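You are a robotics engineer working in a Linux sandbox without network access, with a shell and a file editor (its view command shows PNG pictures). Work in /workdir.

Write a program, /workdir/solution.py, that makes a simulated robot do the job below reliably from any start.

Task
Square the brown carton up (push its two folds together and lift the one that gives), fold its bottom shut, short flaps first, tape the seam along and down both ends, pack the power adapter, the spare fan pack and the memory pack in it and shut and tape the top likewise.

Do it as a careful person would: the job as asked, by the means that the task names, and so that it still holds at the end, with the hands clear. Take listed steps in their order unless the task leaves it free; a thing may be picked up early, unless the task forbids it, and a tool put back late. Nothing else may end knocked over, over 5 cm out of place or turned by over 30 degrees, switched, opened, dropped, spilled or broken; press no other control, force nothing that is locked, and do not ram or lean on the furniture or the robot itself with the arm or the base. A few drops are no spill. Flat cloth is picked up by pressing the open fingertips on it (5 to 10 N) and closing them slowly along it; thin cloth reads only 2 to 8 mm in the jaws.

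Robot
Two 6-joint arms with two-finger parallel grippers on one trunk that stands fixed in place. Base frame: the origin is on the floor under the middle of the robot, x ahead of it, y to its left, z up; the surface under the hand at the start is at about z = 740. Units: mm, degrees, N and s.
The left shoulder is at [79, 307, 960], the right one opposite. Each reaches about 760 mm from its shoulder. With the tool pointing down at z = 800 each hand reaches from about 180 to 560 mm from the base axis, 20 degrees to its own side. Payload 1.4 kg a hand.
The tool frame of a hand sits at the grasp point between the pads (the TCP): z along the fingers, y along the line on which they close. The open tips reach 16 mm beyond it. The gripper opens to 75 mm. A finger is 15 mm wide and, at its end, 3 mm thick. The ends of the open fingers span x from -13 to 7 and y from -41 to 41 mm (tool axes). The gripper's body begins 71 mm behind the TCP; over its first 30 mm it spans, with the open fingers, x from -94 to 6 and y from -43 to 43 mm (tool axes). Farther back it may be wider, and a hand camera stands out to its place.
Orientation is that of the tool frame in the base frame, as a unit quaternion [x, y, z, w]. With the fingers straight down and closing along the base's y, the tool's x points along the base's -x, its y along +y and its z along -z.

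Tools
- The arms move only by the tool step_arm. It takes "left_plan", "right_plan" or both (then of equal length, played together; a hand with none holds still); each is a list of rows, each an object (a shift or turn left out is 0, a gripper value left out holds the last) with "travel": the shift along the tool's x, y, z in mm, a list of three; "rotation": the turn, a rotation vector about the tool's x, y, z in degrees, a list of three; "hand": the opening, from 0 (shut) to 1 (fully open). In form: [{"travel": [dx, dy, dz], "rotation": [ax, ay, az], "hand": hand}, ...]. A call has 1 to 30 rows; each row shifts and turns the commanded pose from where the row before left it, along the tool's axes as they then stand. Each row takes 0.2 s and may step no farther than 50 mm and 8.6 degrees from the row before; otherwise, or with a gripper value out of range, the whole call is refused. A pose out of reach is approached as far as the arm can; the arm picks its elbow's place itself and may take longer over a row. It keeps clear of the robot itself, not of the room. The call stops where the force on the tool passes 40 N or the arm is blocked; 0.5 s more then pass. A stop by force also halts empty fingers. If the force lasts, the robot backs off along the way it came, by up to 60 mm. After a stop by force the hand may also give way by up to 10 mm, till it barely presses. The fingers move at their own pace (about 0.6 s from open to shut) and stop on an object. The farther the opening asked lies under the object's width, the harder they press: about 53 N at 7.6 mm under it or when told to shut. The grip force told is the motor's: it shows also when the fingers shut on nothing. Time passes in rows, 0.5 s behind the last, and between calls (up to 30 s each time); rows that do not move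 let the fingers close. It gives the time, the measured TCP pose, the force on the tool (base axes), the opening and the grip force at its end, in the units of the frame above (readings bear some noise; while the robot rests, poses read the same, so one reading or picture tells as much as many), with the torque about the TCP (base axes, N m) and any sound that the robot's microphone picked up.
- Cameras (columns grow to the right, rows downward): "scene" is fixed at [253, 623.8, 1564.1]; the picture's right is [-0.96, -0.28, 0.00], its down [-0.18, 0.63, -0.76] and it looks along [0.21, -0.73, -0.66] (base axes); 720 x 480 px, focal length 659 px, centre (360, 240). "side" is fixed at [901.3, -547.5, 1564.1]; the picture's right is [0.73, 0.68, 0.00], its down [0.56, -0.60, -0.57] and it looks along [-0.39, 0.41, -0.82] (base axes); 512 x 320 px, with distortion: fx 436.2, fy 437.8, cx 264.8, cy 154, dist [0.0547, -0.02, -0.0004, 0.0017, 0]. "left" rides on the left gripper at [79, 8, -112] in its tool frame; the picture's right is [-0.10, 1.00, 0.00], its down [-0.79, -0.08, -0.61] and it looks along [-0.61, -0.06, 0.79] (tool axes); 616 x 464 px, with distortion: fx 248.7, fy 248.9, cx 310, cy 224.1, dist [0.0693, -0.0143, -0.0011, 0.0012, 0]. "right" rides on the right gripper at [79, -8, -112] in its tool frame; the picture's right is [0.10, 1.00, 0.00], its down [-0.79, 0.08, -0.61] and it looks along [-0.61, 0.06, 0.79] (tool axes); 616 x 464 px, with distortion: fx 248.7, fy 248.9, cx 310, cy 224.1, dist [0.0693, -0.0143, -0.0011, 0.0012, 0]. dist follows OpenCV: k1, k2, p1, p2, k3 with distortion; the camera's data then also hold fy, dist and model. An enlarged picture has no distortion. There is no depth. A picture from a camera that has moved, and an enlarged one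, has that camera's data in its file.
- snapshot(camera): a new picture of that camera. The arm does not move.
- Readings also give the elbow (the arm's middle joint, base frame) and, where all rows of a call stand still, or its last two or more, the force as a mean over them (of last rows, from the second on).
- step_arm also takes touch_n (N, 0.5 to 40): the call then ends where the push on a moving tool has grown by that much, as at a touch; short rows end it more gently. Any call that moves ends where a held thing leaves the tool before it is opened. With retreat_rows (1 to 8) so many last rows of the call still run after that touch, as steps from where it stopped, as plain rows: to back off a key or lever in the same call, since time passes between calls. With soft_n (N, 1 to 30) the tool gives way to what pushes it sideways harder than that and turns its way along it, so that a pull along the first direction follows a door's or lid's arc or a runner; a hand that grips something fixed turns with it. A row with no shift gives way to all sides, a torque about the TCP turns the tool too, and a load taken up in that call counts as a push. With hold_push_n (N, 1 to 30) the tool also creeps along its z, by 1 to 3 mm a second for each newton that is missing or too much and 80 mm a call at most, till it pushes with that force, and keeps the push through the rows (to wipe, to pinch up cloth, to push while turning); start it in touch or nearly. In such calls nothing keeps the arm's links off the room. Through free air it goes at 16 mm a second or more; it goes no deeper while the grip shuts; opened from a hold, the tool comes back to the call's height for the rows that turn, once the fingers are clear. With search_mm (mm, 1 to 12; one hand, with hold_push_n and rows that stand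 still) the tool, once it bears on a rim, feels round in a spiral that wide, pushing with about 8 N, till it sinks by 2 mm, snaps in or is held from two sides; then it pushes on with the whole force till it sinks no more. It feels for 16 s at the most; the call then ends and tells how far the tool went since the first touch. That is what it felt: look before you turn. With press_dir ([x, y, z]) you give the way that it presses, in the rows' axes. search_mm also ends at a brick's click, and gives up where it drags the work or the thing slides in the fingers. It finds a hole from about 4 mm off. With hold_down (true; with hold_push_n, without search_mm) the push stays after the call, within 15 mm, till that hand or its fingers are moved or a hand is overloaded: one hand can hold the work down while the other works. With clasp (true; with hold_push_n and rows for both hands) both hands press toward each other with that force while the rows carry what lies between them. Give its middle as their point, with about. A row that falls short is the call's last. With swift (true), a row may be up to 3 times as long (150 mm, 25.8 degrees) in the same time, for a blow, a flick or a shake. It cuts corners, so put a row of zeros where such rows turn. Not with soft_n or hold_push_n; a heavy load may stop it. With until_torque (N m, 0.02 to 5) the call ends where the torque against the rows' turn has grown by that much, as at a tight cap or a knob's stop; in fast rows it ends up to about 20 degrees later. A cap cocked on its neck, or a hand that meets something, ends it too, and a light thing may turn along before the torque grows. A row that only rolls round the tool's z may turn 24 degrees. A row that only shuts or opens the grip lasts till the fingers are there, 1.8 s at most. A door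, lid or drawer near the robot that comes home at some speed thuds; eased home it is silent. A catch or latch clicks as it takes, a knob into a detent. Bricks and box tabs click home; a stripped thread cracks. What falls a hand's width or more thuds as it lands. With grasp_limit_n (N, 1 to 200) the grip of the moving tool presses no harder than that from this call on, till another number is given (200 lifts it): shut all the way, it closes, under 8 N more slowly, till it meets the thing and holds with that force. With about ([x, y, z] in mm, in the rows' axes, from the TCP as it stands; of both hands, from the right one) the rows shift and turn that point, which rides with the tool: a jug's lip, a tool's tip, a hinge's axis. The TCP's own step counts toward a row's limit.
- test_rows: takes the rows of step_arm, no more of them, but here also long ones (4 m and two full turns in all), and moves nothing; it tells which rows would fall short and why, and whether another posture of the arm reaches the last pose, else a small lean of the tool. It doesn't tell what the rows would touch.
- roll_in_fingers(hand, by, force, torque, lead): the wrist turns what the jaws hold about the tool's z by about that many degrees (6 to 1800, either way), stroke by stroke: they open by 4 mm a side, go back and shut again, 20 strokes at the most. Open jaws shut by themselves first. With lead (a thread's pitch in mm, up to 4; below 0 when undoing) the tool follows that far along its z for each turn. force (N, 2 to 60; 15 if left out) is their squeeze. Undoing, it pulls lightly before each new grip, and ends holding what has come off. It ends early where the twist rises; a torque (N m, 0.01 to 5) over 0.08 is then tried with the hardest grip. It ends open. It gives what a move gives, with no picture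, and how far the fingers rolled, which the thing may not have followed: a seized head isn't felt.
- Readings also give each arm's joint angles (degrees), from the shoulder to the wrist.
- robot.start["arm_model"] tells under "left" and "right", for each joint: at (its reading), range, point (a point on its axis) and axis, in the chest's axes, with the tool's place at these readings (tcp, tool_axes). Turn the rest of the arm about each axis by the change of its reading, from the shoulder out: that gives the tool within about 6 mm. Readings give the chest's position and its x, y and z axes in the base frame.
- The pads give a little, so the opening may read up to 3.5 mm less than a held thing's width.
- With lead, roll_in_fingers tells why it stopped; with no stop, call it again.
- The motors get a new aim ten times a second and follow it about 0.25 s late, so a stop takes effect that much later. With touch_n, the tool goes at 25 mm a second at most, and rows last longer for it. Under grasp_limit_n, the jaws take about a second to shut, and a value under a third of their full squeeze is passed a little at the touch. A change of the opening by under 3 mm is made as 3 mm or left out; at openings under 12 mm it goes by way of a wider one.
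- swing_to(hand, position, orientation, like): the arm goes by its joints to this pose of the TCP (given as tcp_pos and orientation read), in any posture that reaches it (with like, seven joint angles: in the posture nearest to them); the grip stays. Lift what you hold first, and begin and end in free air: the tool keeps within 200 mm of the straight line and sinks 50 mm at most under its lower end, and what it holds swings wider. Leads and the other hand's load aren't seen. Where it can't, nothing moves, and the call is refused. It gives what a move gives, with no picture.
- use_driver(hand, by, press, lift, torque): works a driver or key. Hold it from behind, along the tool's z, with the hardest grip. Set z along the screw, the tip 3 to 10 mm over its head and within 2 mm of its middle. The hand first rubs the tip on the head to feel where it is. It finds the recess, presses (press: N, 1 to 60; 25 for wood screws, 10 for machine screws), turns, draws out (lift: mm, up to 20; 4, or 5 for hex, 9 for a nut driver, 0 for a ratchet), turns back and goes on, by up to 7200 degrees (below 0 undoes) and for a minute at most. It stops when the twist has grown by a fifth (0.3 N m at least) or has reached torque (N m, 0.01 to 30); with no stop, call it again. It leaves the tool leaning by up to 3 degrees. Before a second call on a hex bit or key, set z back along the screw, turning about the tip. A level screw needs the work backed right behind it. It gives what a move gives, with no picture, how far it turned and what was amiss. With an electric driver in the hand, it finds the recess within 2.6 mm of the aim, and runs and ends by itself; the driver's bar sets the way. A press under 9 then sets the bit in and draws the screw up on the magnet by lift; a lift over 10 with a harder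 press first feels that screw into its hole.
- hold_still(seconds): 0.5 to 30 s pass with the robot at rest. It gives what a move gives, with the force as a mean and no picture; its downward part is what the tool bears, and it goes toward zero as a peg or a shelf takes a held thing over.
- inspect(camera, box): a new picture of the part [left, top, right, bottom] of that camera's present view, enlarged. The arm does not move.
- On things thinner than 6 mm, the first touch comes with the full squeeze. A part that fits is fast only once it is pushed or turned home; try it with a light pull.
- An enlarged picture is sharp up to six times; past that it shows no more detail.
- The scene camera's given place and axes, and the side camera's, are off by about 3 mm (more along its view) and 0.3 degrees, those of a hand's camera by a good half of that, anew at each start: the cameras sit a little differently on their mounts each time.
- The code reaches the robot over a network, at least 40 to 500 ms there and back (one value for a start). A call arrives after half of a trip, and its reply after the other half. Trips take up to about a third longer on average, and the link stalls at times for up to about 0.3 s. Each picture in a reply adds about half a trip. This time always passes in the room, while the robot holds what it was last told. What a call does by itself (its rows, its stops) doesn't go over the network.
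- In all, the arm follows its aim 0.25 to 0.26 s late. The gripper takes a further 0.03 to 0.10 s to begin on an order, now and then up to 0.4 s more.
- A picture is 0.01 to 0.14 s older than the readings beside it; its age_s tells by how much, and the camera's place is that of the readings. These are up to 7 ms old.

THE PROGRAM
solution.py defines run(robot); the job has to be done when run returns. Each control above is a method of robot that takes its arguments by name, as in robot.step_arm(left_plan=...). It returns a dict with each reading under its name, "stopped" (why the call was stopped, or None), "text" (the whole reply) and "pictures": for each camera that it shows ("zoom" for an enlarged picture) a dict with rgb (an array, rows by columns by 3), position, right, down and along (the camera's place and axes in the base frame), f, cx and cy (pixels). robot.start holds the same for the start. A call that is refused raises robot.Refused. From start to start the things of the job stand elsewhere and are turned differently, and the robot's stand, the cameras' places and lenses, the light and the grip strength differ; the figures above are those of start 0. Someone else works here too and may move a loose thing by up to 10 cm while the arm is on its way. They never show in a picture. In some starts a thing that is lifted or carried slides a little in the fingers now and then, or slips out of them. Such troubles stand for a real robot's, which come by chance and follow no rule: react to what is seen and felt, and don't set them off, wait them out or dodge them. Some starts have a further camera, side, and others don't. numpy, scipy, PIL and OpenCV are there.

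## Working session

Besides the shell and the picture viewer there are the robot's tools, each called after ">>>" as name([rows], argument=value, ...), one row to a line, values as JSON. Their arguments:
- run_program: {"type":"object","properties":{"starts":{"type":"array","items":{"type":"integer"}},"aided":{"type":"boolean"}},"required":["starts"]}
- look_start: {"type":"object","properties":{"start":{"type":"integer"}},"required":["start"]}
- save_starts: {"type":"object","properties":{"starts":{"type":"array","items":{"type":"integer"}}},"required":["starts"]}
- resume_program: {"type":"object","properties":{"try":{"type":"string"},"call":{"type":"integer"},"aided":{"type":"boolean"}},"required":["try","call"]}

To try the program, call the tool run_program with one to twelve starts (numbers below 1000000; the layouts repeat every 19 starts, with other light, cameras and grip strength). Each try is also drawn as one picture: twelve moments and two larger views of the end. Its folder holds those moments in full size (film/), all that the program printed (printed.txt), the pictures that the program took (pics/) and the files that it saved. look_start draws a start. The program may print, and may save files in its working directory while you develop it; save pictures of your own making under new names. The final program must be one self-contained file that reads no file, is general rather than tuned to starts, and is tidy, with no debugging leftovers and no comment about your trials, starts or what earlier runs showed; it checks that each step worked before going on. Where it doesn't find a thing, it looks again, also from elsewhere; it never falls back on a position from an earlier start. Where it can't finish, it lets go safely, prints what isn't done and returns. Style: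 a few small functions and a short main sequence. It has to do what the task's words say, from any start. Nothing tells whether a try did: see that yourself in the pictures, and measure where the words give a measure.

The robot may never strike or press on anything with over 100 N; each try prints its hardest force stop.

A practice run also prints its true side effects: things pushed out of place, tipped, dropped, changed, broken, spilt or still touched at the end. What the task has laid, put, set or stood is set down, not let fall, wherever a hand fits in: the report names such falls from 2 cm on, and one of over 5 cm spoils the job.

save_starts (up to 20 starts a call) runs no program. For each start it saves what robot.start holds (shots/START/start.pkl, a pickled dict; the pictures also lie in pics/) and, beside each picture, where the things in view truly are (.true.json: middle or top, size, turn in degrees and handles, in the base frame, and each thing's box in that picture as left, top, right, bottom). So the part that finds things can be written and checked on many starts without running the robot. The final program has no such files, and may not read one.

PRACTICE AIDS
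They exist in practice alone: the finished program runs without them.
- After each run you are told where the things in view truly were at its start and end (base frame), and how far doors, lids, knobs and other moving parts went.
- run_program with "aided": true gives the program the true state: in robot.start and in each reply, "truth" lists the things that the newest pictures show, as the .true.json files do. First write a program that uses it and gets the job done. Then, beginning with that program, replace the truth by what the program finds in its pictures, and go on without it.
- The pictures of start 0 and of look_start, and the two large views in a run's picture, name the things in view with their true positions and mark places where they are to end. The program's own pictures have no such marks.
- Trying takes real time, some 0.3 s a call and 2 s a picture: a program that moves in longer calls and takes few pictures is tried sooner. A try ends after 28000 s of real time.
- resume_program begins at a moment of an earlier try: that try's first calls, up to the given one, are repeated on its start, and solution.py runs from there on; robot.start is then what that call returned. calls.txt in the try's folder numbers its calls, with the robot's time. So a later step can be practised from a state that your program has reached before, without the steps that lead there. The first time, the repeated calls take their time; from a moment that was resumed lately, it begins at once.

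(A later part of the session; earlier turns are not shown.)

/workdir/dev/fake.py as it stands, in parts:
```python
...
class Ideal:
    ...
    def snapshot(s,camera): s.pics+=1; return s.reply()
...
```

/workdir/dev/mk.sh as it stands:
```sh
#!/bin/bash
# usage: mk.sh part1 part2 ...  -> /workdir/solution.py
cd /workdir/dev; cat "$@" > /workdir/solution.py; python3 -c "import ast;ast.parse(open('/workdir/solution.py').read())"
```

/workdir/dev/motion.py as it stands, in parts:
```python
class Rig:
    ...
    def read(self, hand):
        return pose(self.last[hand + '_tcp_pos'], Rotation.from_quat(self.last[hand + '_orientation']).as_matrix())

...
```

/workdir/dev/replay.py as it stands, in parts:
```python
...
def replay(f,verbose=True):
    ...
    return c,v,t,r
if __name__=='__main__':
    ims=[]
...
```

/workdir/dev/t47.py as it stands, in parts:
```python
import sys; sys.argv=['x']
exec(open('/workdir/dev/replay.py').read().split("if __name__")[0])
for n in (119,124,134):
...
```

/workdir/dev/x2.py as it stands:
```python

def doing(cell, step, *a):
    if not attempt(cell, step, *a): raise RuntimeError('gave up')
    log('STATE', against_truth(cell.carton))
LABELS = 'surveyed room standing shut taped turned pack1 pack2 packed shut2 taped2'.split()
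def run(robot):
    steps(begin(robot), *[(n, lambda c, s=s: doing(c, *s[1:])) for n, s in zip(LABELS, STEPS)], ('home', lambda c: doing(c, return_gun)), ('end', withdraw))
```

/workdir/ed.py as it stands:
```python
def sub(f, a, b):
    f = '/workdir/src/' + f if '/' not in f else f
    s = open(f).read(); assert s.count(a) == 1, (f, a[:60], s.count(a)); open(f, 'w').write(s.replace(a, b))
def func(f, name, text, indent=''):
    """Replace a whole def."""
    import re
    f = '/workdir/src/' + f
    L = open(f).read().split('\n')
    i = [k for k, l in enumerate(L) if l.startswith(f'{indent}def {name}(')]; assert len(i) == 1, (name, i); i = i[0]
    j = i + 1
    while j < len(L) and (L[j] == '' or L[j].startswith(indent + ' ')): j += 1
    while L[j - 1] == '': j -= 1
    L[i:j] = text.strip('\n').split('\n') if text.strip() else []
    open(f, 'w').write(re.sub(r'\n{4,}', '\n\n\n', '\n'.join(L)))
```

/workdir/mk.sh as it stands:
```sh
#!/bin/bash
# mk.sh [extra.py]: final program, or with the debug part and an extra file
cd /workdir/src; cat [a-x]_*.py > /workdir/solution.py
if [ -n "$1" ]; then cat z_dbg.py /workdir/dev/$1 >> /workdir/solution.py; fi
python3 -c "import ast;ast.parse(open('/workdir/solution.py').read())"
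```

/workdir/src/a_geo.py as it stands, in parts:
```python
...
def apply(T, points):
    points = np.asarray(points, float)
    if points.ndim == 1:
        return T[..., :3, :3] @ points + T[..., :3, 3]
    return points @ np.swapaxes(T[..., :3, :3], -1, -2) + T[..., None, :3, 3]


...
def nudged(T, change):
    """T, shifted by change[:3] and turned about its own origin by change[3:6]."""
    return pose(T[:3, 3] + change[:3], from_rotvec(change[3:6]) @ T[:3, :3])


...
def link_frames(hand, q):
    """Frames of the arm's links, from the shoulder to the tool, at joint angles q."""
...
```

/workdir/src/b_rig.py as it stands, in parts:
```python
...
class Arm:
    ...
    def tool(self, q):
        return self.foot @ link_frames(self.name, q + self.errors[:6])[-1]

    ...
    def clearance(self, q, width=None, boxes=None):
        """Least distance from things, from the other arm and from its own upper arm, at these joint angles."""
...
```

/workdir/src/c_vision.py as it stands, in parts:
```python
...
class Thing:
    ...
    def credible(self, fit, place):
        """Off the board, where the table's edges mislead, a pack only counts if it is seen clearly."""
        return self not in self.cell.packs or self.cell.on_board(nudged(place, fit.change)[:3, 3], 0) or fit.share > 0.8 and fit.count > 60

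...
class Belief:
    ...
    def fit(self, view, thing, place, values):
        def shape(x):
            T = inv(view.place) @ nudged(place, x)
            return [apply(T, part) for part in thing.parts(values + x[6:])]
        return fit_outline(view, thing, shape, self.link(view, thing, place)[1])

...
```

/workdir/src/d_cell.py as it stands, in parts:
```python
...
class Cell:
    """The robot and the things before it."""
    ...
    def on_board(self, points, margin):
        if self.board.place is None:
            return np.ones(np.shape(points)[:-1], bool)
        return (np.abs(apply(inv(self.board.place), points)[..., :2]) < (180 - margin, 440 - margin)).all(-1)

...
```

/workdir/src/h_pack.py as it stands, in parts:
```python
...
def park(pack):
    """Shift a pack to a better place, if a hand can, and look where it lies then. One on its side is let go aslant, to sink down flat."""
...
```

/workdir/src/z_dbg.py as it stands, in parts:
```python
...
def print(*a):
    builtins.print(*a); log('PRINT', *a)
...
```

View /workdir/v/a.png

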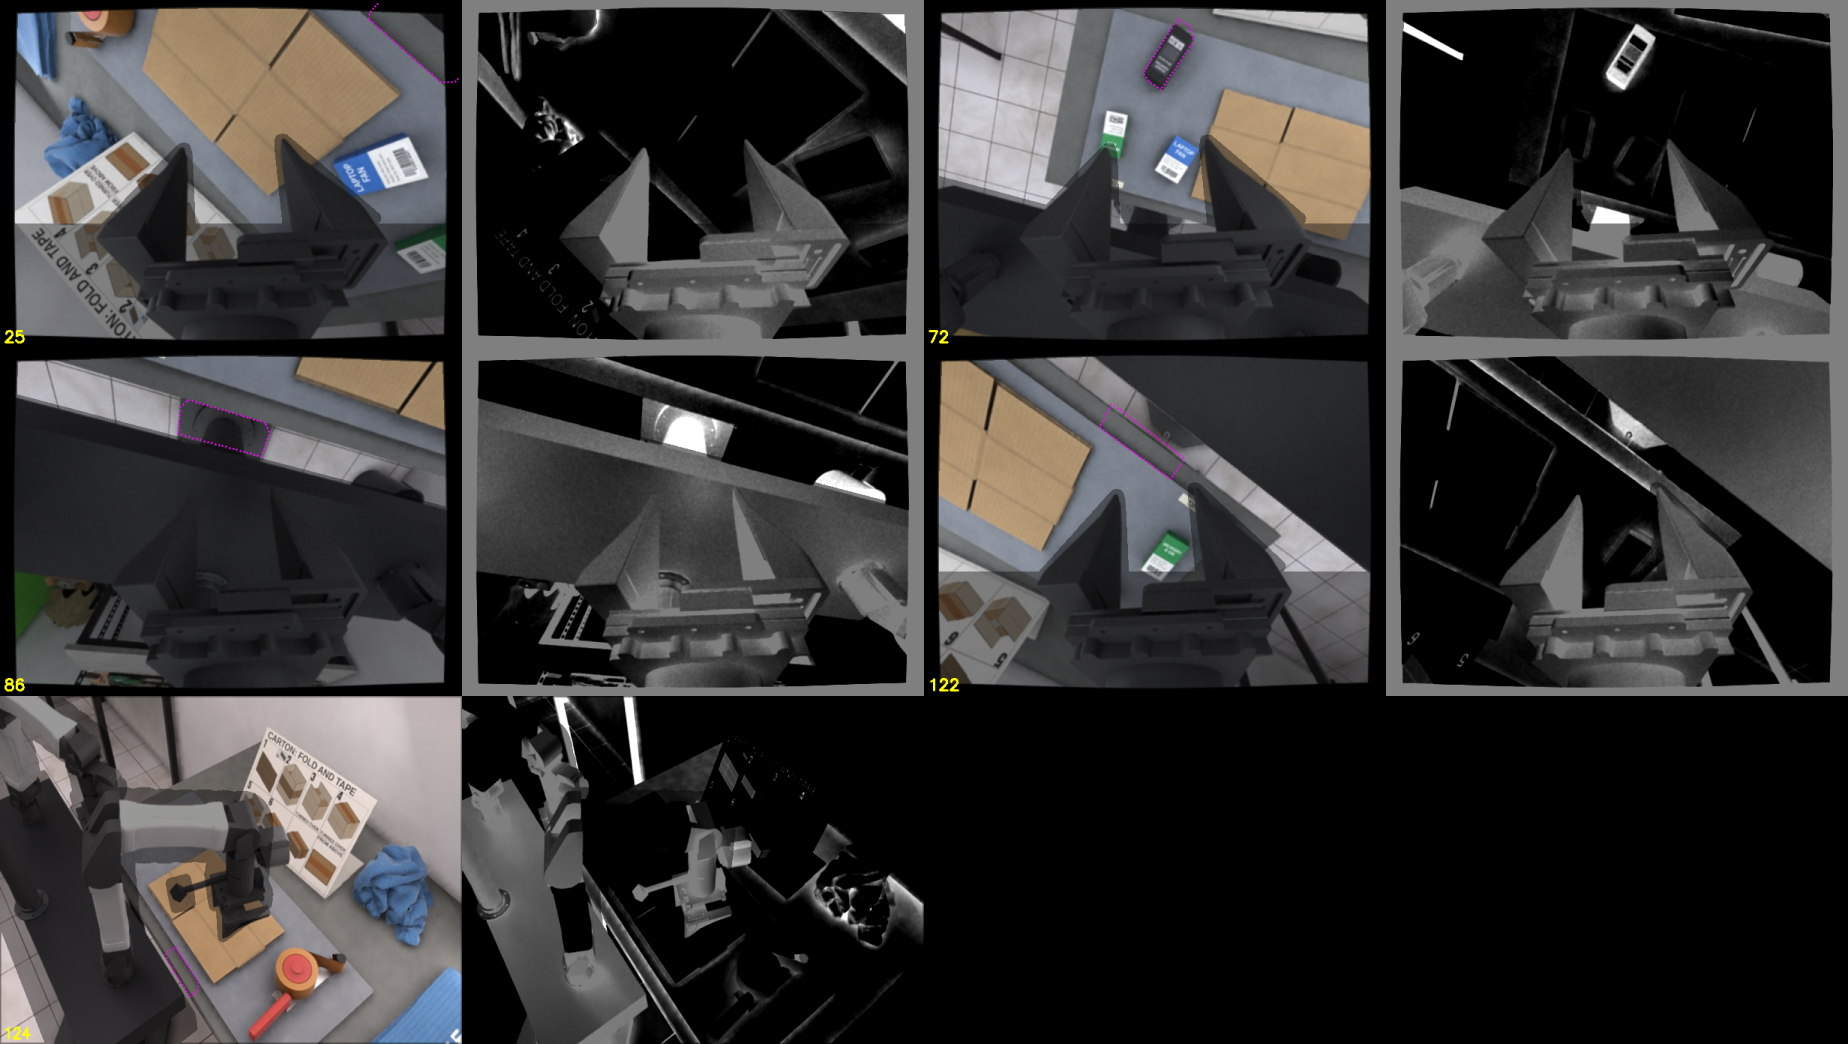

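```bash
cd /workdir && python3 - <<'E'
exec(open('ed.py').read())
func('c_vision.py','credible','''    def credible(self, fit, place):
        """The table's edges can look like a pack. So one counts off the board only beside or behind it, and if it is seen clearly."""
        middle, clear = nudged(place, fit.change)[:3, 3], fit.share > 0.8 and fit.count > 60
        return self not in self.cell.packs or self.cell.on_board(middle, 0) or clear and self.cell.on_board(middle - 120 * X, -130)
''','    ')
E
./mk.sh; OMP_NUM_THREADS=1 python3 dev/replay.py 117_start169 25 72 86 122 124 | sed 's/np.float64//g' | sed 's/\[.*\]//'; cat > dev/t50.py <<'E'
exec(open('/workdir/dev/replay.py').read().split("if __name__")[0])
c,v,t,r=replay(glob.glob('/workdir/runs/117_start169/s079.pkl')[0])
class Stop(Exception): pass
def play(self,paths,widths,**o):
    for a,p in paths.items():
        for i,q in enumerate(p): T=a.tool(q); print(i+1,a.name,q,T[:3,3],T[:3,2].round(2),round(float(a.clearance(q)),1), apply(link_frames('left',q)[2],(0,0,0)))
    raise Stop
Cell.play=play
try: park(t)
except Stop: pass
E
OMP_NUM_THREADS=1 python3 dev/t50.py
```

```text
s025 power adapter  inf unknown
s072 power adapter  3.3 err -2,0,10 -2.5
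s086 power adapter  inf err -331,-65,10 18.2
s122 power adapter  inf err -338,-69,6 20.8
s124 power adapter  inf err -316,-15,0 21.1
s079 fan pack [(np.float64(0.37), 27), (np.float64(1.0), 67)] 2.6 err 2,1,-1 -4.4
1 left [ 41.8  12.  111.8  30.4 100.5 -94.5] [415.3  75.6 929.4] [ 0.5 -0.1 -0.9] 68.8 [ 292.4   92.  1131.4]
2 left [ 41.2  13.9 109.7  30.5 100.2 -88.1] [421.   75.3 926.5] [ 0.5 -0.1 -0.9] 70.4 [ 301.    88.7 1130.8]
3 left [ 40.7  15.7 107.6  30.6  99.9 -81.8] [426.4  74.8 923.3] [ 0.5 -0.1 -0.9] 71.9 [ 309.7   85.6 1129.9]
4 left [ 40.1  17.5 105.5  30.7  99.7 -75.5] [431.6  73.9 919.8] [ 0.5 -0.1 -0.9] 73.3 [ 318.3   82.7 1128.7]
5 left [ 39.5  19.3 103.4  30.8  99.4 -69.1] [436.5  72.7 915.9] [ 0.5 -0.1 -0.9] 74.8 [ 327.    80.  1127.3]
6 left [ 38.9  21.1 101.2  30.9  99.1 -62.8] [441.4  71.1 911.8] [ 0.5 -0.1 -0.9] 76.1 [ 335.7   77.5 1125.6]
7 left [ 38.3  23.   99.1  31.   98.8 -56.4] [446.1  69.  907.5] [ 0.5 -0.1 -0.9] 76.9 [ 344.4   75.3 1123.7]
8 left [ 37.7  24.8  97.   31.1  98.5 -50.1] [450.8  66.6 903.1] [ 0.5 -0.1 -0.9] 77.0 [ 353.1   73.2 1121.6]
9 left [ 37.1  26.6  94.9  31.2  98.2 -43.7] [455.6  63.8 898.5] [ 0.5 -0.1 -0.9] 73.8 [ 361.7   71.4 1119.2]
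10 left [ 36.6  28.4  92.8  31.3  98.  -37.4] [460.4  60.6 893.8] [ 0.5 -0.1 -0.9] 66.9 [ 370.3   69.8 1116.5]
11 left [ 36.   30.3  90.6  31.4  97.7 -31. ] [465.3  57.1 889.1] [ 0.5 -0.1 -0.9] 60.4 [ 378.9   68.5 1113.7]
12 left [ 35.4  32.1  88.5  31.5  97.4 -24.7] [470.4  53.2 884.4] [ 0.5 -0.1 -0.9] 54.5 [ 387.4   67.3 1110.6]
13 left [ 34.8  33.9  86.4  31.6  97.1 -18.3] [475.7  49.1 879.7] [ 0.5 -0.2 -0.9] 50.2 [ 395.9   66.4 1107.2]
14 left [ 34.2  35.7  84.3  31.7  96.8 -12. ] [481.3  44.8 875.1] [ 0.5 -0.2 -0.8] 48.3 [ 404.3   65.8 1103.7]
15 left [33.6 37.6 82.1 31.8 96.6 -5.6] [487.2  40.3 870.5] [ 0.5 -0.2 -0.8] 47.1 [ 412.6   65.4 1099.9]
16 left [33.1 39.4 80.  31.9 96.3  0.7] [493.5  35.7 866.1] [ 0.5 -0.2 -0.8] 46.5 [ 420.8   65.2 1095.9]
17 left [32.5 41.2 77.9 32.  96.   7.1] [500.1  31.1 861.8] [ 0.5 -0.2 -0.8] 46.3 [ 428.9   65.3 1091.8]
18 left [31.9 43.1 75.8 32.1 95.7 13.5] [507.1  26.5 857.6] [ 0.5 -0.2 -0.8] 45.5 [ 436.9   65.6 1087.4]
19 left [31.9 43.1 75.8 32.1 95.7 13.5] [507.1  26.5 857.6] [ 0.5 -0.2 -0.8] 45.5 [ 436.9   65.6 1087.4]
```

```bash
cd /workdir && cat > solution.py <<'E'
def run(robot):
    print(robot.start['text'])
    robot.snapshot(camera='scene')
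E
grep -h "would meet" runs/*/log.txt | cut -c1-170 | sed 's/\[[0-9]*\]//' | sort | uniq -c | sort -rn | head -20; grep -l "would meet" runs/*/log.txt
```

```text
      8        right hand out of reach, approached as far as the arm can: row 1 (row 1: the arm would meet the other arm; short by 5.0 mm and 2.0 degrees)
      6        right hand out of reach, approached as far as the arm can: row 1 (row 1: the arm would meet the other arm; short by 3.0 mm and 1.0 degrees)
      6        right hand out of reach, approached as far as the arm can: row 1 (row 1: the arm would meet the other arm; short by 10.0 mm and 2.0 degrees)
      3        right hand out of reach, approached as far as the arm can: row 1 (row 1: the arm would meet the other arm; short by 4.0 mm and 1.0 degrees)
      2 ["left hand out of reach, approached as far as the arm can: row 1 (row 1: the arm would meet the robot's body; short by 10.0 mm and 3.0 degrees)"]
      2        right hand out of reach, approached as far as the arm can: row 1 (row 1: the arm would meet the other arm; short by 6.0 mm and 2.0 degrees)
      2        left hand out of reach, approached as far as the arm can: row 1 (row 1: the arm would meet the other arm; short by 12.0 mm and 0.0 degrees)
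      2        left hand out of reach, approached as far as the arm can: row 1 (row 1: the arm would meet the other arm; short by 11.0 mm and 0.0 degrees)
      2        left hand out of reach, approached as far as the arm can: row 1 (row 1: the arm would meet the other arm; short by 10.0 mm and 0.0 degrees)
      1 toward pole 250 88,7,995 299,400,959 None | right hand out of reach, approached as far as the arm can: row 17 (row 17: the arm would meet the robot's body; short by 13.0 
      1 ['time: 376.2', 'left_wrist_force: [3.0, -0.6, 5.1]', 'left_grip_force: 44.9', "left hand out of reach, approached as far as the arm can: row 1 (row 1: the arm would meet
      1 ['time: 375.5', 'left_wrist_force: [0.1, 0.6, 4.6]', 'left_grip_force: 44.1', "left hand out of reach, approached as far as the arm can: row 1 (row 1: the arm would meet 
      1 ['right hand out of reach, approached as far as the arm can: row 16 (row 16: the arm would meet the other arm; short by 4.0 mm and 1.0 degrees)']
      1 ['left hand out of reach, approached as far as the arm can: row 4 (row 4: the arm would meet the other arm; short by 6.0 mm and 0.0 degrees)']
      1 ['left hand out of reach, approached as far as the arm can: row 13 (row 13: the arm would meet the other arm; short by 2.0 mm and 5.0 degrees)']
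      1 ['left hand out of reach, approached as far as the arm can: row 11 (row 11: the arm would meet the other arm; short by 7.0 mm and 5.0 degrees)']
      1 ["right hand out of reach, approached as far as the arm can: row 9 (row 9: the arm would meet the robot's body; short by 9.0 mm and 3.0 degrees)"]
      1 ["right hand out of reach, approached as far as the arm can: row 8 (row 8: the arm would meet the robot's body; short by 3.0 mm and 3.0 degrees)"]
      1 ["right hand out of reach, approached as far as the arm can: row 7 (row 7: the arm would meet the robot's body; short by 6.0 mm and 2.0 degrees)"]
      1 ["right hand out of reach, approached as far as the arm can: row 6 (row 6: the arm would meet the robot's body; short by 2.0 mm and 3.0 degrees)"]
runs/042_start15/log.txt
runs/045_start15/log.txt
runs/056_start15/log.txt
runs/056_start2/log.txt
runs/056_start6/log.txt
runs/058_start0/log.txt
runs/059_start18/log.txt
runs/070_start9/log.txt
runs/071_start9/log.txt
runs/072_start3/log.txt
runs/074_start2/log.txt
runs/075_start2/log.txt
runs/077_start10/log.txt
runs/080_start10/log.txt
runs/081_start40/log.txt
runs/089_start47/log.txt
runs/090_start74/log.txt
runs/091_start73/log.txt
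runs/092_start105/log.txt
runs/095_start102/log.txt
runs/109_start150/log.txt
runs/117_start169/log.txt
```

>>> resume_program(try="117_start169", call=127)

```text
start 169: the program ran to its end; ended at 270 s after 1 calls; force stops 0; side effects: none; picture: runs/118_start169/film.png
truly, at the start (base frame, mm): brown carton middle [380.0, -155.0, 750.0], turned -90.0 degrees; power adapter middle [521.0, 80.0, 763.0], turned 72.0 degrees; brown carton inside top [340.0, -155.0, 826.0], turned -90.0 degrees; spare fan pack middle [333.0, 8.0, 761.0], turned -106.0 degrees; memory pack middle [347.0, 149.0, 758.0], turned 93.0 degrees; brown carton back bottom flap middle [296.0, -305.0, 759.0], turned to 0.0 degrees (shut 90.0, open 0.0); brown carton back wall middle [380.0, -305.0, 759.0], turned to 178.0 degrees (shut 90.0, open 0.0); brown carton front bottom flap middle [296.0, -155.0, 750.0], turned to 0.0 degrees (shut 90.0, open 0.0); brown carton left bottom flap middle [300.0, -120.0, 756.0], turned to 0.0 degrees (shut 90.0, open 0.0); grey work board middle [410.0, -230.0, 744.0], turned -90.0 degrees; brown carton right bottom flap middle [300.0, -340.0, 752.0], turned to -0.0 degrees (shut 90.0, open 0.0); brown carton left wall middle [380.0, -120.0, 756.0], turned to 2.0 degrees (shut 90.0, open 0.0); brown carton right wall middle [380.0, -340.0, 752.0], turned to 2.0 degrees (shut 90.0, open 0.0); brown carton back top flap middle [464.0, -305.0, 759.0], turned to 0.0 degrees (shut 90.0, open 0.0); brown carton front top flap middle [464.0, -155.0, 750.0], turned to 0.0 degrees (shut 90.0, open 0.0); brown carton left top flap middle [460.0, -120.0, 756.0], turned to 0.0 degrees (shut 90.0, open 0.0)
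truly, at the end (base frame, mm): brown carton middle [380.0, -155.0, 750.0], turned -90.0 degrees; power adapter middle [521.0, 80.0, 763.0], turned 72.0 degrees; brown carton inside top [340.0, -155.0, 826.0], turned -90.0 degrees; spare fan pack middle [503.0, 26.0, 776.0], turned 168.0 degrees; memory pack middle [347.0, 149.0, 758.0], turned 93.0 degrees; brown carton left bottom flap middle [300.0, -120.0, 756.0], turned to 0.0 degrees (shut 90.0, open 0.0); brown carton front bottom flap middle [296.0, -155.0, 750.0], turned to 0.0 degrees (shut 90.0, open 0.0); brown carton right bottom flap middle [300.0, -340.0, 752.0], turned to -0.0 degrees (shut 90.0, open 0.0); brown carton left wall middle [380.0, -120.0, 756.0], turned to 2.0 degrees (shut 90.0, open 0.0); brown carton back bottom flap middle [296.0, -305.0, 759.0], turned to 0.0 degrees (shut 90.0, open 0.0); brown carton right wall middle [380.0, -340.0, 752.0], turned to 2.0 degrees (shut 90.0, open 0.0); brown carton back wall middle [380.0, -305.0, 759.0], turned to 178.0 degrees (shut 90.0, open 0.0); red tape gun middle [406.0, -538.0, 777.0], turned 6.0 degrees; brown carton right top flap middle [460.0, -340.0, 752.0], turned to -0.0 degrees (shut 90.0, open 0.0); brown carton back top flap middle [464.0, -305.0, 759.0], turned to 0.0 degrees (shut 90.0, open 0.0); brown carton left top flap middle [460.0, -120.0, 756.0], turned to 0.0 degrees (shut 90.0, open 0.0)
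truly, parts that move: brown carton back bottom flap turns from 90 (shut) to 0 (open) degrees: 0 at the start, 0 to 0 on the way, 0 at the end; brown carton back wall turns from 90 (shut) to 0 (open) degrees: 178 at the start, 178 to 178 on the way, 178 at the end; brown carton front bottom flap turns from 90 (shut) to 0 (open) degrees: 0 at the start, 0 to 0 on the way, 0 at the end; brown carton left bottom flap turns from 90 (shut) to 0 (open) degrees: 0 at the start, 0 to 0 on the way, 0 at the end; brown carton right bottom flap turns from 90 (shut) to 0 (open) degrees: -0 at the start, -0 to -0 on the way, -0 at the end; brown carton left wall turns from 90 (shut) to 0 (open) degrees: 2 at the start, 2 to 2 on the way, 2 at the end; brown carton right wall turns from 90 (shut) to 0 (open) degrees: 2 at the start, 2 to 2 on the way, 2 at the end; brown carton back top flap turns from 90 (shut) to 0 (open) degrees: 0 at the start, 0 to 0 on the way, 0 at the end
time: 269.2
left_tcp_pos: [210.8, 33.0, 862.1]
left_orientation: [0.809, 0.543, -0.223, 0.029]
left_wrist_force: [-0.9, 1.6, 0.5]
left_torque: [-0.02, -0.06, 0.03]
left_gripper_width: 59.8
left_grip_force: 0.1
left_joint angles: [53.3, 15.7, 0.0, 114.3, 47.8, 64.1, -58.6]
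left_elbow: [115.0, 226.9, 1214.2]
left hand out of reach, approached as far as the arm can: row 9 (row 9: the arm would meet the robot's body; short by 6.0 mm and 2.0 degrees)
right_tcp_pos: [293.1, -402.1, 989.7]
right_orientation: [0.17, 0.985, 0.013, 0.001]
right_wrist_force: [0.6, -1.0, 0.5]
right_torque: [-0.01, 0.01, 0.02]
right_gripper_width: 75.1
right_grip_force: 0.0
right_joint angles: [-23.8, 6.0, 0.0, 96.1, 78.2, 88.5, -4.3]
right_elbow: [103.9, -319.1, 1223.0]
left joints allow a turn about the tool's z of: [60.0, -190.0]
chest position: [-0.1, 0.1, 960.0]
chest axes: [[1.0, 0.0, 0.0], [0.0, 1.0, 0.0], [0.0, 0.0, 1.0]]
```

```bash
cd /workdir && export OMP_NUM_THREADS=1; (timeout 500 python3 dev/t14.py 2>&1 | tail -22 | cut -c1-160); ./mk.sh x2.py
```

```text
0 OK 3323 --- lay_tapeR[26,4,99]
1 OK 3220 - lay_tapeR[24,4,99]
2 OK 3191 -- stand_upL[12,3,99] lay_tapeR[23,0,99]
3 OK 3251 -- push_foldL[45,0,0] lay_tapeR[26,4,99]
4 OK 3294 -- push_foldL[46,0,0] lay_tapeR[24,4,99]
5 OK 3289 -- lay_tapeR[25,4,99]
6 OK 3429 --- lay_tapeR[24,4,99]
7 OK 3149 - stand_upL[13,4,99] lay_tapeR[24,4,99]
8 OK 3388 --- lay_tapeR[24,4,99]
9 OK 3445 --- fold_shorR[11,64,-22] crease_leR[11,49,-24] fold_longR[11,51,-19] lay_tapeR[31,4,99] tip_overR[11,69,-20]
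10 OK 3323 -- lay_tapeR[24,4,99]
11 OK 3316 -- lay_tapeR[24,4,99]
12 OK 3245 - lay_tapeR[24,4,99]
13 OK 3226 - lay_tapeR[25,4,99]
14 OK 3310 -- crease_leR[11,49,-20] lay_tapeR[27,4,99]
15 OK 3155 - push_foldL[47,0,0] lay_tapeR[24,4,99]
16 OK 3295 -- fold_shorR[11,64,-20] crease_leR[11,49,-24] fold_longR[13,51,-19] lay_tapeR[31,4,99] tip_overR[11,76,-20]
17 OK 3196 - lay_tapeR[24,4,99]
18 OK 3242 - lay_tapeR[24,4,99]
```

>>> run_program(starts=[169,179,180,181,182,183,184,185,186,187,188,189], aided=true)

```text
start 169: the program ran to its end; ended at 1167 s after 493 calls; force stops 0; side effects: none; picture: runs/119_start169/film.png
truly, at the start (base frame, mm): brown carton middle [380.0, -155.0, 750.0], turned -90.0 degrees; power adapter middle [521.0, 80.0, 763.0], turned 72.0 degrees; brown carton inside top [340.0, -155.0, 826.0], turned -90.0 degrees; spare fan pack middle [333.0, 8.0, 761.0], turned -106.0 degrees; memory pack middle [347.0, 149.0, 758.0], turned 93.0 degrees; brown carton back bottom flap middle [296.0, -305.0, 759.0], turned to 0.0 degrees (shut 90.0, open 0.0); brown carton back wall middle [380.0, -305.0, 759.0], turned to 178.0 degrees (shut 90.0, open 0.0); brown carton front bottom flap middle [296.0, -155.0, 750.0], turned to 0.0 degrees (shut 90.0, open 0.0); brown carton left bottom flap middle [300.0, -120.0, 756.0], turned to 0.0 degrees (shut 90.0, open 0.0); grey work board middle [410.0, -230.0, 744.0], turned -90.0 degrees; brown carton right bottom flap middle [300.0, -340.0, 752.0], turned to -0.0 degrees (shut 90.0, open 0.0); brown carton left wall middle [380.0, -120.0, 756.0], turned to 2.0 degrees (shut 90.0, open 0.0); brown carton right wall middle [380.0, -340.0, 752.0], turned to 2.0 degrees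 (shut 90.0, open 0.0); brown carton back top flap middle [464.0, -305.0, 759.0], turned to 0.0 degrees (shut 90.0, open 0.0); brown carton front top flap middle [464.0, -155.0, 750.0], turned to 0.0 degrees (shut 90.0, open 0.0); brown carton left top flap middle [460.0, -120.0, 756.0], turned to 0.0 degrees (shut 90.0, open 0.0)
truly, at the end (base frame, mm): brown carton middle [485.0, -70.0, 795.0], turned -48.0 degrees; power adapter middle [428.0, -184.0, 770.0], turned 44.0 degrees; brown carton inside top [428.0, -122.0, 756.0], turned -48.0 degrees; spare fan pack middle [496.0, -144.0, 768.0], turned -137.0 degrees; memory pack middle [485.0, -150.0, 791.0], turned 42.0 degrees; red tape gun middle [406.0, -543.0, 777.0], turned 6.0 degrees; brown carton back wall middle [373.0, -176.0, 795.0], turned to 91.3 degrees (shut 90.0, open 0.0); brown carton back top flap middle [402.0, -151.0, 841.0], turned to 90.2 degrees (shut 90.0, open 0.0); grey work board middle [411.0, -231.0, 744.0], turned -90.0 degrees; brown carton right top flap middle [478.0, -178.0, 837.0], turned to 89.9 degrees (shut 90.0, open 0.0); brown carton right wall middle [504.0, -206.0, 795.0], turned to 88.7 degrees (shut 90.0, open 0.0); brown carton back bottom flap middle [402.0, -151.0, 750.0], turned to 90.0 degrees (shut 90.0, open 0.0); brown carton front top flap middle [457.0, -96.0, 841.0], turned to 90.3 degrees (shut 90.0, open 0.0); brown carton left top flap middle [380.0, -68.0, 834.0], turned to 94.7 degrees (shut 90.0, open 0.0); brown carton left wall middle [354.0, -41.0, 795.0], turned to 88.7 degrees (shut 90.0, open 0.0); brown carton left bottom flap middle [380.0, -68.0, 753.0], turned to 89.7 degrees (shut 90.0, open 0.0)
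truly, parts that move: brown carton back bottom flap turns from 90 (shut) to 0 (open) degrees: 0 at the start, -12.9 to 90.3 on the way, 90 at the end; brown carton back wall turns from 90 (shut) to 0 (open) degrees: 178 at the start, 45 to 178 on the way, 91.3 at the end; brown carton front bottom flap turns from 90 (shut) to 0 (open) degrees: 0 at the start, -3.2 to 90.4 on the way, 90 at the end; brown carton left bottom flap turns from 90 (shut) to 0 (open) degrees: 0 at the start, 0 to 171.5 on the way, 89.7 at the end; brown carton right bottom flap turns from 90 (shut) to 0 (open) degrees: -0 at the start, -0 to 100.1 on the way, 89.7 at the end; brown carton left wall turns from 90 (shut) to 0 (open) degrees: 2 at the start, 2 to 135 on the way, 88.7 at the end; brown carton right wall turns from 90 (shut) to 0 (open) degrees: 2 at the start, 2 to 135 on the way, 88.7 at the end; brown carton back top flap turns from 90 (shut) to 0 (open) degrees: 0 at the start, 0 to 90.5 on the way, 90.2 at the end

start 179: the program ran to its end; ended at 1150 s after 509 calls; force stops 0; side effects: none; picture: runs/119_start179/film.png
truly, at the start (base frame, mm): brown carton middle [380.0, -255.0, 750.0], turned -90.0 degrees; power adapter middle [502.0, -68.0, 763.0], turned -87.0 degrees; brown carton inside top [340.0, -255.0, 826.0], turned -90.0 degrees; spare fan pack middle [357.0, -94.0, 761.0], turned 87.0 degrees; memory pack middle [350.0, 10.0, 758.0], turned 171.0 degrees; brown carton back bottom flap middle [296.0, -405.0, 759.0], turned to 0.0 degrees (shut 90.0, open 0.0); brown carton back wall middle [380.0, -405.0, 759.0], turned to 178.0 degrees (shut 90.0, open 0.0); brown carton front bottom flap middle [296.0, -255.0, 750.0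], turned to 0.0 degrees (shut 90.0, open 0.0); brown carton right bottom flap middle [300.0, -440.0, 752.0], turned to -0.0 degrees (shut 90.0, open 0.0); grey work board middle [410.0, -330.0, 744.0], turned -90.0 degrees; brown carton right wall middle [380.0, -440.0, 752.0], turned to 2.0 degrees (shut 90.0, open 0.0); brown carton left bottom flap middle [300.0, -220.0, 756.0], turned to 0.0 degrees (shut 90.0, open 0.0); brown carton left wall middle [380.0, -220.0, 756.0], turned to 2.0 degrees (shut 90.0, open 0.0); brown carton back top flap middle [464.0, -405.0, 759.0], turned to 0.0 degrees (shut 90.0, open 0.0); brown carton right top flap middle [460.0, -440.0, 752.0], turned to -0.0 degrees (shut 90.0, open 0.0); brown carton front top flap middle [464.0, -255.0, 750.0], turned to 0.0 degrees (shut 90.0, open 0.0)
truly, at the end (base frame, mm): brown carton middle [481.0, -108.0, 795.0], turned -48.0 degrees; power adapter middle [420.0, -218.0, 770.0], turned 44.0 degrees; brown carton inside top [424.0, -160.0, 756.0], turned -48.0 degrees; spare fan pack middle [490.0, -183.0, 768.0], turned 43.0 degrees; memory pack middle [480.0, -188.0, 791.0], turned 43.0 degrees; brown carton back top flap middle [397.0, -187.0, 841.0], turned to 90.2 degrees (shut 90.0, open 0.0); brown carton back wall middle [368.0, -212.0, 795.0], turned to 90.5 degrees (shut 90.0, open 0.0); grey work board middle [411.0, -331.0, 744.0], turned -90.0 degrees; brown carton right top flap middle [474.0, -215.0, 837.0], turned to 90.0 degrees (shut 90.0, open 0.0); brown carton right wall middle [500.0, -243.0, 795.0], turned to 89.5 degrees (shut 90.0, open 0.0); brown carton back bottom flap middle [397.0, -187.0, 750.0], turned to 90.0 degrees (shut 90.0, open 0.0); brown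 carton left top flap middle [375.0, -105.0, 834.0], turned to 94.8 degrees (shut 90.0, open 0.0); brown carton front top flap middle [453.0, -134.0, 841.0], turned to 90.3 degrees (shut 90.0, open 0.0); brown carton right bottom flap middle [474.0, -215.0, 753.0], turned to 89.7 degrees (shut 90.0, open 0.0); red tape gun middle [408.0, -647.0, 777.0], turned 5.0 degrees; brown carton left wall middle [349.0, -78.0, 795.0], turned to 89.5 degrees (shut 90.0, open 0.0)
truly, parts that move: brown carton back bottom flap turns from 90 (shut) to 0 (open) degrees: 0 at the start, -13.5 to 90.3 on the way, 90 at the end; brown carton back wall turns from 90 (shut) to 0 (open) degrees: 178 at the start, 45 to 178 on the way, 90.5 at the end; brown carton front bottom flap turns from 90 (shut) to 0 (open) degrees: 0 at the start, -4.9 to 90.6 on the way, 90 at the end; brown carton right bottom flap turns from 90 (shut) to 0 (open) degrees: -0 at the start, -0 to 98.9 on the way, 89.7 at the end; brown carton right wall turns from 90 (shut) to 0 (open) degrees: 2 at the start, 2 to 135 on the way, 89.5 at the end; brown carton left bottom flap turns from 90 (shut) to 0 (open) degrees: 0 at the start, 0 to 172 on the way, 91.5 at the end; brown carton left wall turns from 90 (shut) to 0 (open) degrees: 2 at the start, 2 to 135 on the way, 89.5 at the end; brown carton back top flap turns from 90 (shut) to 0 (open) degrees: 0 at the start, 0 to 90.6 on the way, 90.2 at the end
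Trouble: the power adapter slipped out of the left hand.

start 180: the program ran to its end; ended at 1144 s after 502 calls; force stops 0; side effects: none; picture: runs/119_start180/film.png
truly, at the start (base frame, mm): brown carton middle [526.0, -183.0, 750.0], turned -90.0 degrees; power adapter middle [690.0, -16.0, 763.0], turned -9.0 degrees; brown carton inside top [486.0, -183.0, 826.0], turned -90.0 degrees; spare fan pack middle [429.0, -16.0, 761.0], turned -115.0 degrees; memory pack middle [677.0, 125.0, 758.0], turned -95.0 degrees; brown carton front bottom flap middle [442.0, -183.0, 750.0], turned to 0.0 degrees (shut 90.0, open 0.0); brown carton left bottom flap middle [446.0, -148.0, 756.0], turned to 0.0 degrees (shut 90.0, open 0.0); brown carton back bottom flap middle [443.0, -333.0, 759.0], turned to 0.0 degrees (shut 90.0, open 0.0); brown carton right bottom flap middle [447.0, -368.0, 752.0], turned to -0.0 degrees (shut 90.0, open 0.0); brown carton left wall middle [526.0, -148.0, 756.0], turned to 2.0 degrees (shut 90.0, open 0.0); brown carton back wall middle [526.0, -333.0, 759.0], turned to 178.0 degrees (shut 90.0, open 0.0); grey work board middle [556.0, -258.0, 744.0], turned -90.0 degrees; brown carton right wall middle [526.0, -368.0, 752.0], turned to 2.0 degrees (shut 90.0, open 0.0); brown carton left top flap middle [606.0, -148.0, 756.0], turned to 0.0 degrees (shut 90.0, open 0.0); brown carton front top flap middle [610.0, -183.0, 750.0], turned to 0.0 degrees (shut 90.0, open 0.0); brown carton back top flap middle [610.0, -333.0, 759.0], turned to 0.0 degrees (shut 90.0, open 0.0)
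truly, at the end (base frame, mm): brown carton middle [544.0, -30.0, 795.0], turned -48.0 degrees; power adapter middle [477.0, -137.0, 770.0], turned 42.0 degrees; brown carton inside top [488.0, -81.0, 756.0], turned -48.0 degrees; memory pack middle [536.0, -105.0, 791.0], turned -139.0 degrees; brown carton back wall middle [432.0, -135.0, 795.0], turned to 90.9 degrees (shut 90.0, open 0.0); brown carton back top flap middle [460.0, -109.0, 841.0], turned to 90.2 degrees (shut 90.0, open 0.0); grey work board middle [557.0, -259.0, 744.0], turned -90.0 degrees; brown carton right top flap middle [537.0, -137.0, 837.0], turned to 90.0 degrees (shut 90.0, open 0.0); red tape gun middle [555.0, -571.0, 777.0], turned 6.0 degrees; brown carton right wall middle [563.0, -165.0, 795.0], turned to 89.1 degrees (shut 90.0, open 0.0); brown carton back bottom flap middle [460.0, -109.0, 750.0], turned to 90.0 degrees (shut 90.0, open 0.0); brown carton left top flap middle [439.0, -27.0, 835.0], turned to 92.9 degrees (shut 90.0, open 0.0); brown carton right bottom flap middle [537.0, -137.0, 753.0], turned to 89.7 degrees (shut 90.0, open 0.0); brown carton front top flap middle [516.0, -55.0, 841.0], turned to 90.3 degrees (shut 90.0, open 0.0)
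truly, parts that move: brown carton front bottom flap turns from 90 (shut) to 0 (open) degrees: 0 at the start, -4.2 to 90.5 on the way, 90 at the end; brown carton left bottom flap turns from 90 (shut) to 0 (open) degrees: 0 at the start, 0 to 172 on the way, 91.6 at the end; brown carton back bottom flap turns from 90 (shut) to 0 (open) degrees: 0 at the start, -11.3 to 90.3 on the way, 90 at the end; brown carton right bottom flap turns from 90 (shut) to 0 (open) degrees: -0 at the start, -0 to 98.4 on the way, 89.7 at the end; brown carton left wall turns from 90 (shut) to 0 (open) degrees: 2 at the start, 2 to 135 on the way, 89.1 at the end; brown carton back wall turns from 90 (shut) to 0 (open) degrees: 178 at the start, 45 to 178 on the way, 90.9 at the end; brown carton right wall turns from 90 (shut) to 0 (open) degrees: 2 at the start, 2 to 135 on the way, 89.1 at the end; brown carton left top flap turns from 90 (shut) to 0 (open) degrees: 0 at the start, 0 to 171.4 on the way, 92.9 at the end

start 181: the program ran to its end; ended at 1331 s after 516 calls; force stops 0; side effects: none; picture: runs/119_start181/film.png
truly, at the start (base frame, mm): brown carton middle [430.0, -205.0, 750.0], turned -90.0 degrees; power adapter middle [500.0, -30.0, 763.0], turned -175.0 degrees; brown carton inside top [390.0, -205.0, 826.0], turned -90.0 degrees; spare fan pack middle [318.0, -42.0, 761.0], turned -43.0 degrees; memory pack middle [596.0, 96.0, 758.0], turned -84.0 degrees; brown carton back bottom flap middle [346.0, -355.0, 759.0], turned to 0.0 degrees (shut 90.0, open 0.0); brown carton front bottom flap middle [346.0, -205.0, 750.0], turned to 0.0 degrees (shut 90.0, open 0.0); brown carton back wall middle [430.0, -355.0, 759.0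], turned to 178.0 degrees (shut 90.0, open 0.0); brown carton left bottom flap middle [350.0, -170.0, 756.0], turned to 0.0 degrees (shut 90.0, open 0.0); grey work board middle [460.0, -280.0, 744.0], turned -90.0 degrees; brown carton left wall middle [430.0, -170.0, 756.0], turned to 2.0 degrees (shut 90.0, open 0.0); brown carton back top flap middle [514.0, -355.0, 759.0], turned to 0.0 degrees (shut 90.0, open 0.0); brown carton front top flap middle [514.0, -205.0, 750.0], turned to 0.0 degrees (shut 90.0, open 0.0); brown carton left top flap middle [510.0, -170.0, 756.0], turned to 0.0 degrees (shut 90.0, open 0.0); red tape gun middle [456.0, -588.0, 777.0], turned 6.0 degrees
truly, at the end (base frame, mm): brown carton middle [478.0, -72.0, 795.0], turned -48.0 degrees; power adapter middle [420.0, -190.0, 770.0], turned -136.0 degrees; brown carton inside top [421.0, -123.0, 756.0], turned -48.0 degrees; spare fan pack middle [484.0, -147.0, 768.0], turned 43.0 degrees; memory pack middle [472.0, -150.0, 791.0], turned -139.0 degrees; brown carton back wall middle [366.0, -177.0, 795.0], turned to 91.4 degrees (shut 90.0, open 0.0); brown carton back top flap middle [394.0, -152.0, 841.0], turned to 90.2 degrees (shut 90.0, open 0.0); grey work board middle [461.0, -281.0, 744.0], turned -90.0 degrees; brown carton right top flap middle [471.0, -180.0, 837.0], turned to 89.9 degrees (shut 90.0, open 0.0); red tape gun middle [455.0, -590.0, 777.0], turned 5.0 degrees; brown carton right wall middle [497.0, -208.0, 795.0], turned to 88.6 degrees (shut 90.0, open 0.0); brown carton back bottom flap middle [394.0, -152.0, 750.0], turned to 90.0 degrees (shut 90.0, open 0.0); brown carton front top flap middle [450.0, -98.0, 841.0], turned to 90.3 degrees (shut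 90.0, open 0.0); brown carton left top flap middle [373.0, -69.0, 834.0], turned to 95.4 degrees (shut 90.0, open 0.0); brown carton left wall middle [347.0, -42.0, 795.0], turned to 88.6 degrees (shut 90.0, open 0.0); brown carton left bottom flap middle [373.0, -69.0, 755.0], turned to 92.3 degrees (shut 90.0, open 0.0)
truly, parts that move: brown carton back bottom flap turns from 90 (shut) to 0 (open) degrees: 0 at the start, -13 to 90.3 on the way, 90 at the end; brown carton front bottom flap turns from 90 (shut) to 0 (open) degrees: 0 at the start, -4 to 90.6 on the way, 90 at the end; brown carton back wall turns from 90 (shut) to 0 (open) degrees: 178 at the start, 45 to 178 on the way, 91.4 at the end; brown carton left bottom flap turns from 90 (shut) to 0 (open) degrees: 0 at the start, 0 to 172 on the way, 92.3 at the end; brown carton left wall turns from 90 (shut) to 0 (open) degrees: 2 at the start, 2 to 135 on the way, 88.6 at the end; brown carton back top flap turns from 90 (shut) to 0 (open) degrees: 0 at the start, 0 to 90.5 on the way, 90.2 at the end; brown carton front top flap turns from 90 (shut) to 0 (open) degrees: 0 at the start, -12.8 to 90.3 on the way, 90.3 at the end; brown carton left top flap turns from 90 (shut) to 0 (open) degrees: 0 at the start, 0 to 172 on the way, 95.4 at the end

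start 182: the program ran to its end; ended at 1304 s after 604 calls; force stops 0; side effects: none; picture: runs/119_start182/film.png
truly, at the start (base frame, mm): brown carton middle [426.0, -93.0, 750.0], turned -99.0 degrees; power adapter middle [552.0, 82.0, 763.0], turned -87.0 degrees; brown carton inside top [387.0, -87.0, 826.0], turned -99.0 degrees; spare fan pack middle [316.0, 104.0, 761.0], turned 111.0 degrees; memory pack middle [534.0, 178.0, 758.0], turned -30.0 degrees; brown carton back bottom flap middle [319.0, -228.0, 759.0], turned to 0.0 degrees (shut 90.0, open 0.0); brown carton back wall middle [402.0, -241.0, 759.0], turned to 178.0 degrees (shut 90.0, open 0.0); brown carton front bottom flap middle [343.0, -80.0, 750.0], turned to 0.0 degrees (shut 90.0, open 0.0); grey work board middle [460.0, -180.0, 744.0], turned -90.0 degrees; brown carton left bottom flap middle [353.0, -46.0, 756.0], turned to 0.0 degrees (shut 90.0, open 0.0); brown carton back top flap middle [485.0, -254.0, 759.0], turned to 0.0 degrees (shut 90.0, open 0.0); brown carton left wall middle [432.0, -58.0, 756.0], turned to 2.0 degrees (shut 90.0, open 0.0); brown carton front top flap middle [509.0, -106.0, 750.0], turned to 0.0 degrees (shut 90.0, open 0.0); brown carton left top flap middle [510.0, -71.0, 756.0], turned to 0.0 degrees (shut 90.0, open 0.0); red tape gun middle [456.0, -488.0, 777.0], turned 6.0 degrees
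truly, at the end (base frame, mm): brown carton middle [478.0, -68.0, 795.0], turned -46.0 degrees; power adapter middle [423.0, -190.0, 770.0], turned -136.0 degrees; brown carton inside top [423.0, -121.0, 756.0], turned -46.0 degrees; spare fan pack middle [490.0, -146.0, 768.0], turned 43.0 degrees; memory pack middle [478.0, -151.0, 791.0], turned -137.0 degrees; red tape gun middle [454.0, -490.0, 777.0], turned 5.0 degrees; brown carton back wall middle [369.0, -176.0, 795.0], turned to 91.0 degrees (shut 90.0, open 0.0); brown carton back top flap middle [397.0, -149.0, 841.0], turned to 90.2 degrees (shut 90.0, open 0.0); brown carton right top flap middle [474.0, -175.0, 837.0], turned to 90.0 degrees (shut 90.0, open 0.0); brown carton right wall middle [501.0, -202.0, 795.0], turned to 89.0 degrees (shut 90.0, open 0.0); brown carton back bottom flap middle [397.0, -149.0, 750.0], turned to 90.0 degrees (shut 90.0, open 0.0); grey work board middle [461.0, -181.0, 744.0], turned -90.0 degrees; brown carton left top flap middle [373.0, -68.0, 837.0], turned to 90.0 degrees (shut 90.0, open 0.0); brown carton front top flap middle [451.0, -94.0, 841.0], turned to 90.3 degrees (shut 90.0, open 0.0); brown carton left wall middle [346.0, -41.0, 795.0], turned to 89.0 degrees (shut 90.0, open 0.0); brown carton left bottom flap middle [373.0, -68.0, 753.0], turned to 89.7 degrees (shut 90.0, open 0.0)
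truly, parts that move: brown carton back bottom flap turns from 90 (shut) to 0 (open) degrees: 0 at the start, -19 to 90.3 on the way, 90 at the end; brown carton back wall turns from 90 (shut) to 0 (open) degrees: 178 at the start, 45 to 178 on the way, 91 at the end; brown carton front bottom flap turns from 90 (shut) to 0 (open) degrees: 0 at the start, -5.1 to 90.4 on the way, 90 at the end; brown carton left bottom flap turns from 90 (shut) to 0 (open) degrees: 0 at the start, -0.1 to 167.3 on the way, 89.7 at the end; brown carton back top flap turns from 90 (shut) to 0 (open) degrees: 0 at the start, 0 to 90.4 on the way, 90.2 at the end; brown carton left wall turns from 90 (shut) to 0 (open) degrees: 2 at the start, 2 to 135 on the way, 89 at the end; brown carton front top flap turns from 90 (shut) to 0 (open) degrees: 0 at the start, -9.7 to 90.3 on the way, 90.3 at the end; brown carton left top flap turns from 90 (shut) to 0 (open) degrees: 0 at the start, 0 to 170.6 on the way, 90 at the end
Trouble: a move was stopped: out of reach.

start 183: the program ran to its end; ended at 1235 s after 468 calls; force stops 0; side effects: none; picture: runs/119_start183/film.png
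truly, at the start (base frame, mm): brown carton middle [420.0, -173.0, 750.0], turned -90.0 degrees; power adapter middle [542.0, 14.0, 763.0], turned -87.0 degrees; brown carton inside top [380.0, -173.0, 826.0], turned -90.0 degrees; spare fan pack middle [433.0, 142.0, 761.0], turned 56.0 degrees; memory pack middle [590.0, 101.0, 758.0], turned -62.0 degrees; brown carton left bottom flap middle [340.0, -138.0, 756.0], turned to 0.0 degrees (shut 90.0, open 0.0); brown carton front bottom flap middle [336.0, -173.0, 750.0], turned to 0.0 degrees (shut 90.0, open 0.0); brown carton left wall middle [420.0, -138.0, 756.0], turned to 2.0 degrees (shut 90.0, open 0.0); brown carton back bottom flap middle [335.0, -323.0, 759.0], turned to 0.0 degrees (shut 90.0, open 0.0); grey work board middle [449.0, -248.0, 744.0], turned -90.0 degrees; brown carton back wall middle [419.0, -323.0, 759.0], turned to 178.0 degrees (shut 90.0, open 0.0); brown carton right bottom flap middle [339.0, -358.0, 752.0], turned to -0.0 degrees (shut 90.0, open 0.0); brown carton left top flap middle [500.0, -138.0, 756.0], turned to 0.0 degrees (shut 90.0, open 0.0); brown carton front top flap middle [503.0, -173.0, 750.0], turned to 0.0 degrees (shut 90.0, open 0.0); brown carton right wall middle [419.0, -358.0, 752.0], turned to 2.0 degrees (shut 90.0, open 0.0); brown carton back top flap middle [503.0, -323.0, 759.0], turned to 0.0 degrees (shut 90.0, open 0.0)
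truly, at the end (base frame, mm): brown carton middle [483.0, -68.0, 795.0], turned -49.0 degrees; power adapter middle [427.0, -182.0, 770.0], turned -138.0 degrees; brown carton inside top [426.0, -119.0, 756.0], turned -49.0 degrees; spare fan pack middle [493.0, -144.0, 768.0], turned 42.0 degrees; memory pack middle [482.0, -150.0, 791.0], turned -139.0 degrees; brown carton back wall middle [372.0, -174.0, 795.0], turned to 92.4 degrees (shut 90.0, open 0.0); brown carton back top flap middle [401.0, -149.0, 841.0], turned to 90.2 degrees (shut 90.0, open 0.0); red tape gun middle [443.0, -557.0, 777.0], turned 6.0 degrees; brown carton right top flap middle [475.0, -178.0, 837.0], turned to 90.0 degrees (shut 90.0, open 0.0); grey work board middle [450.0, -249.0, 744.0], turned -90.0 degrees; brown carton right wall middle [501.0, -206.0, 795.0], turned to 87.6 degrees (shut 90.0, open 0.0); brown carton back bottom flap middle [401.0, -149.0, 750.0], turned to 90.0 degrees (shut 90.0, open 0.0); brown carton front top flap middle [455.0, -94.0, 841.0], turned to 90.3 degrees (shut 90.0, open 0.0); brown carton left top flap middle [380.0, -65.0, 836.0], turned to 92.3 degrees (shut 90.0, open 0.0); brown carton left wall middle [354.0, -37.0, 795.0], turned to 87.6 degrees (shut 90.0, open 0.0); brown carton left bottom flap middle [380.0, -65.0, 754.0], turned to 89.8 degrees (shut 90.0, open 0.0)
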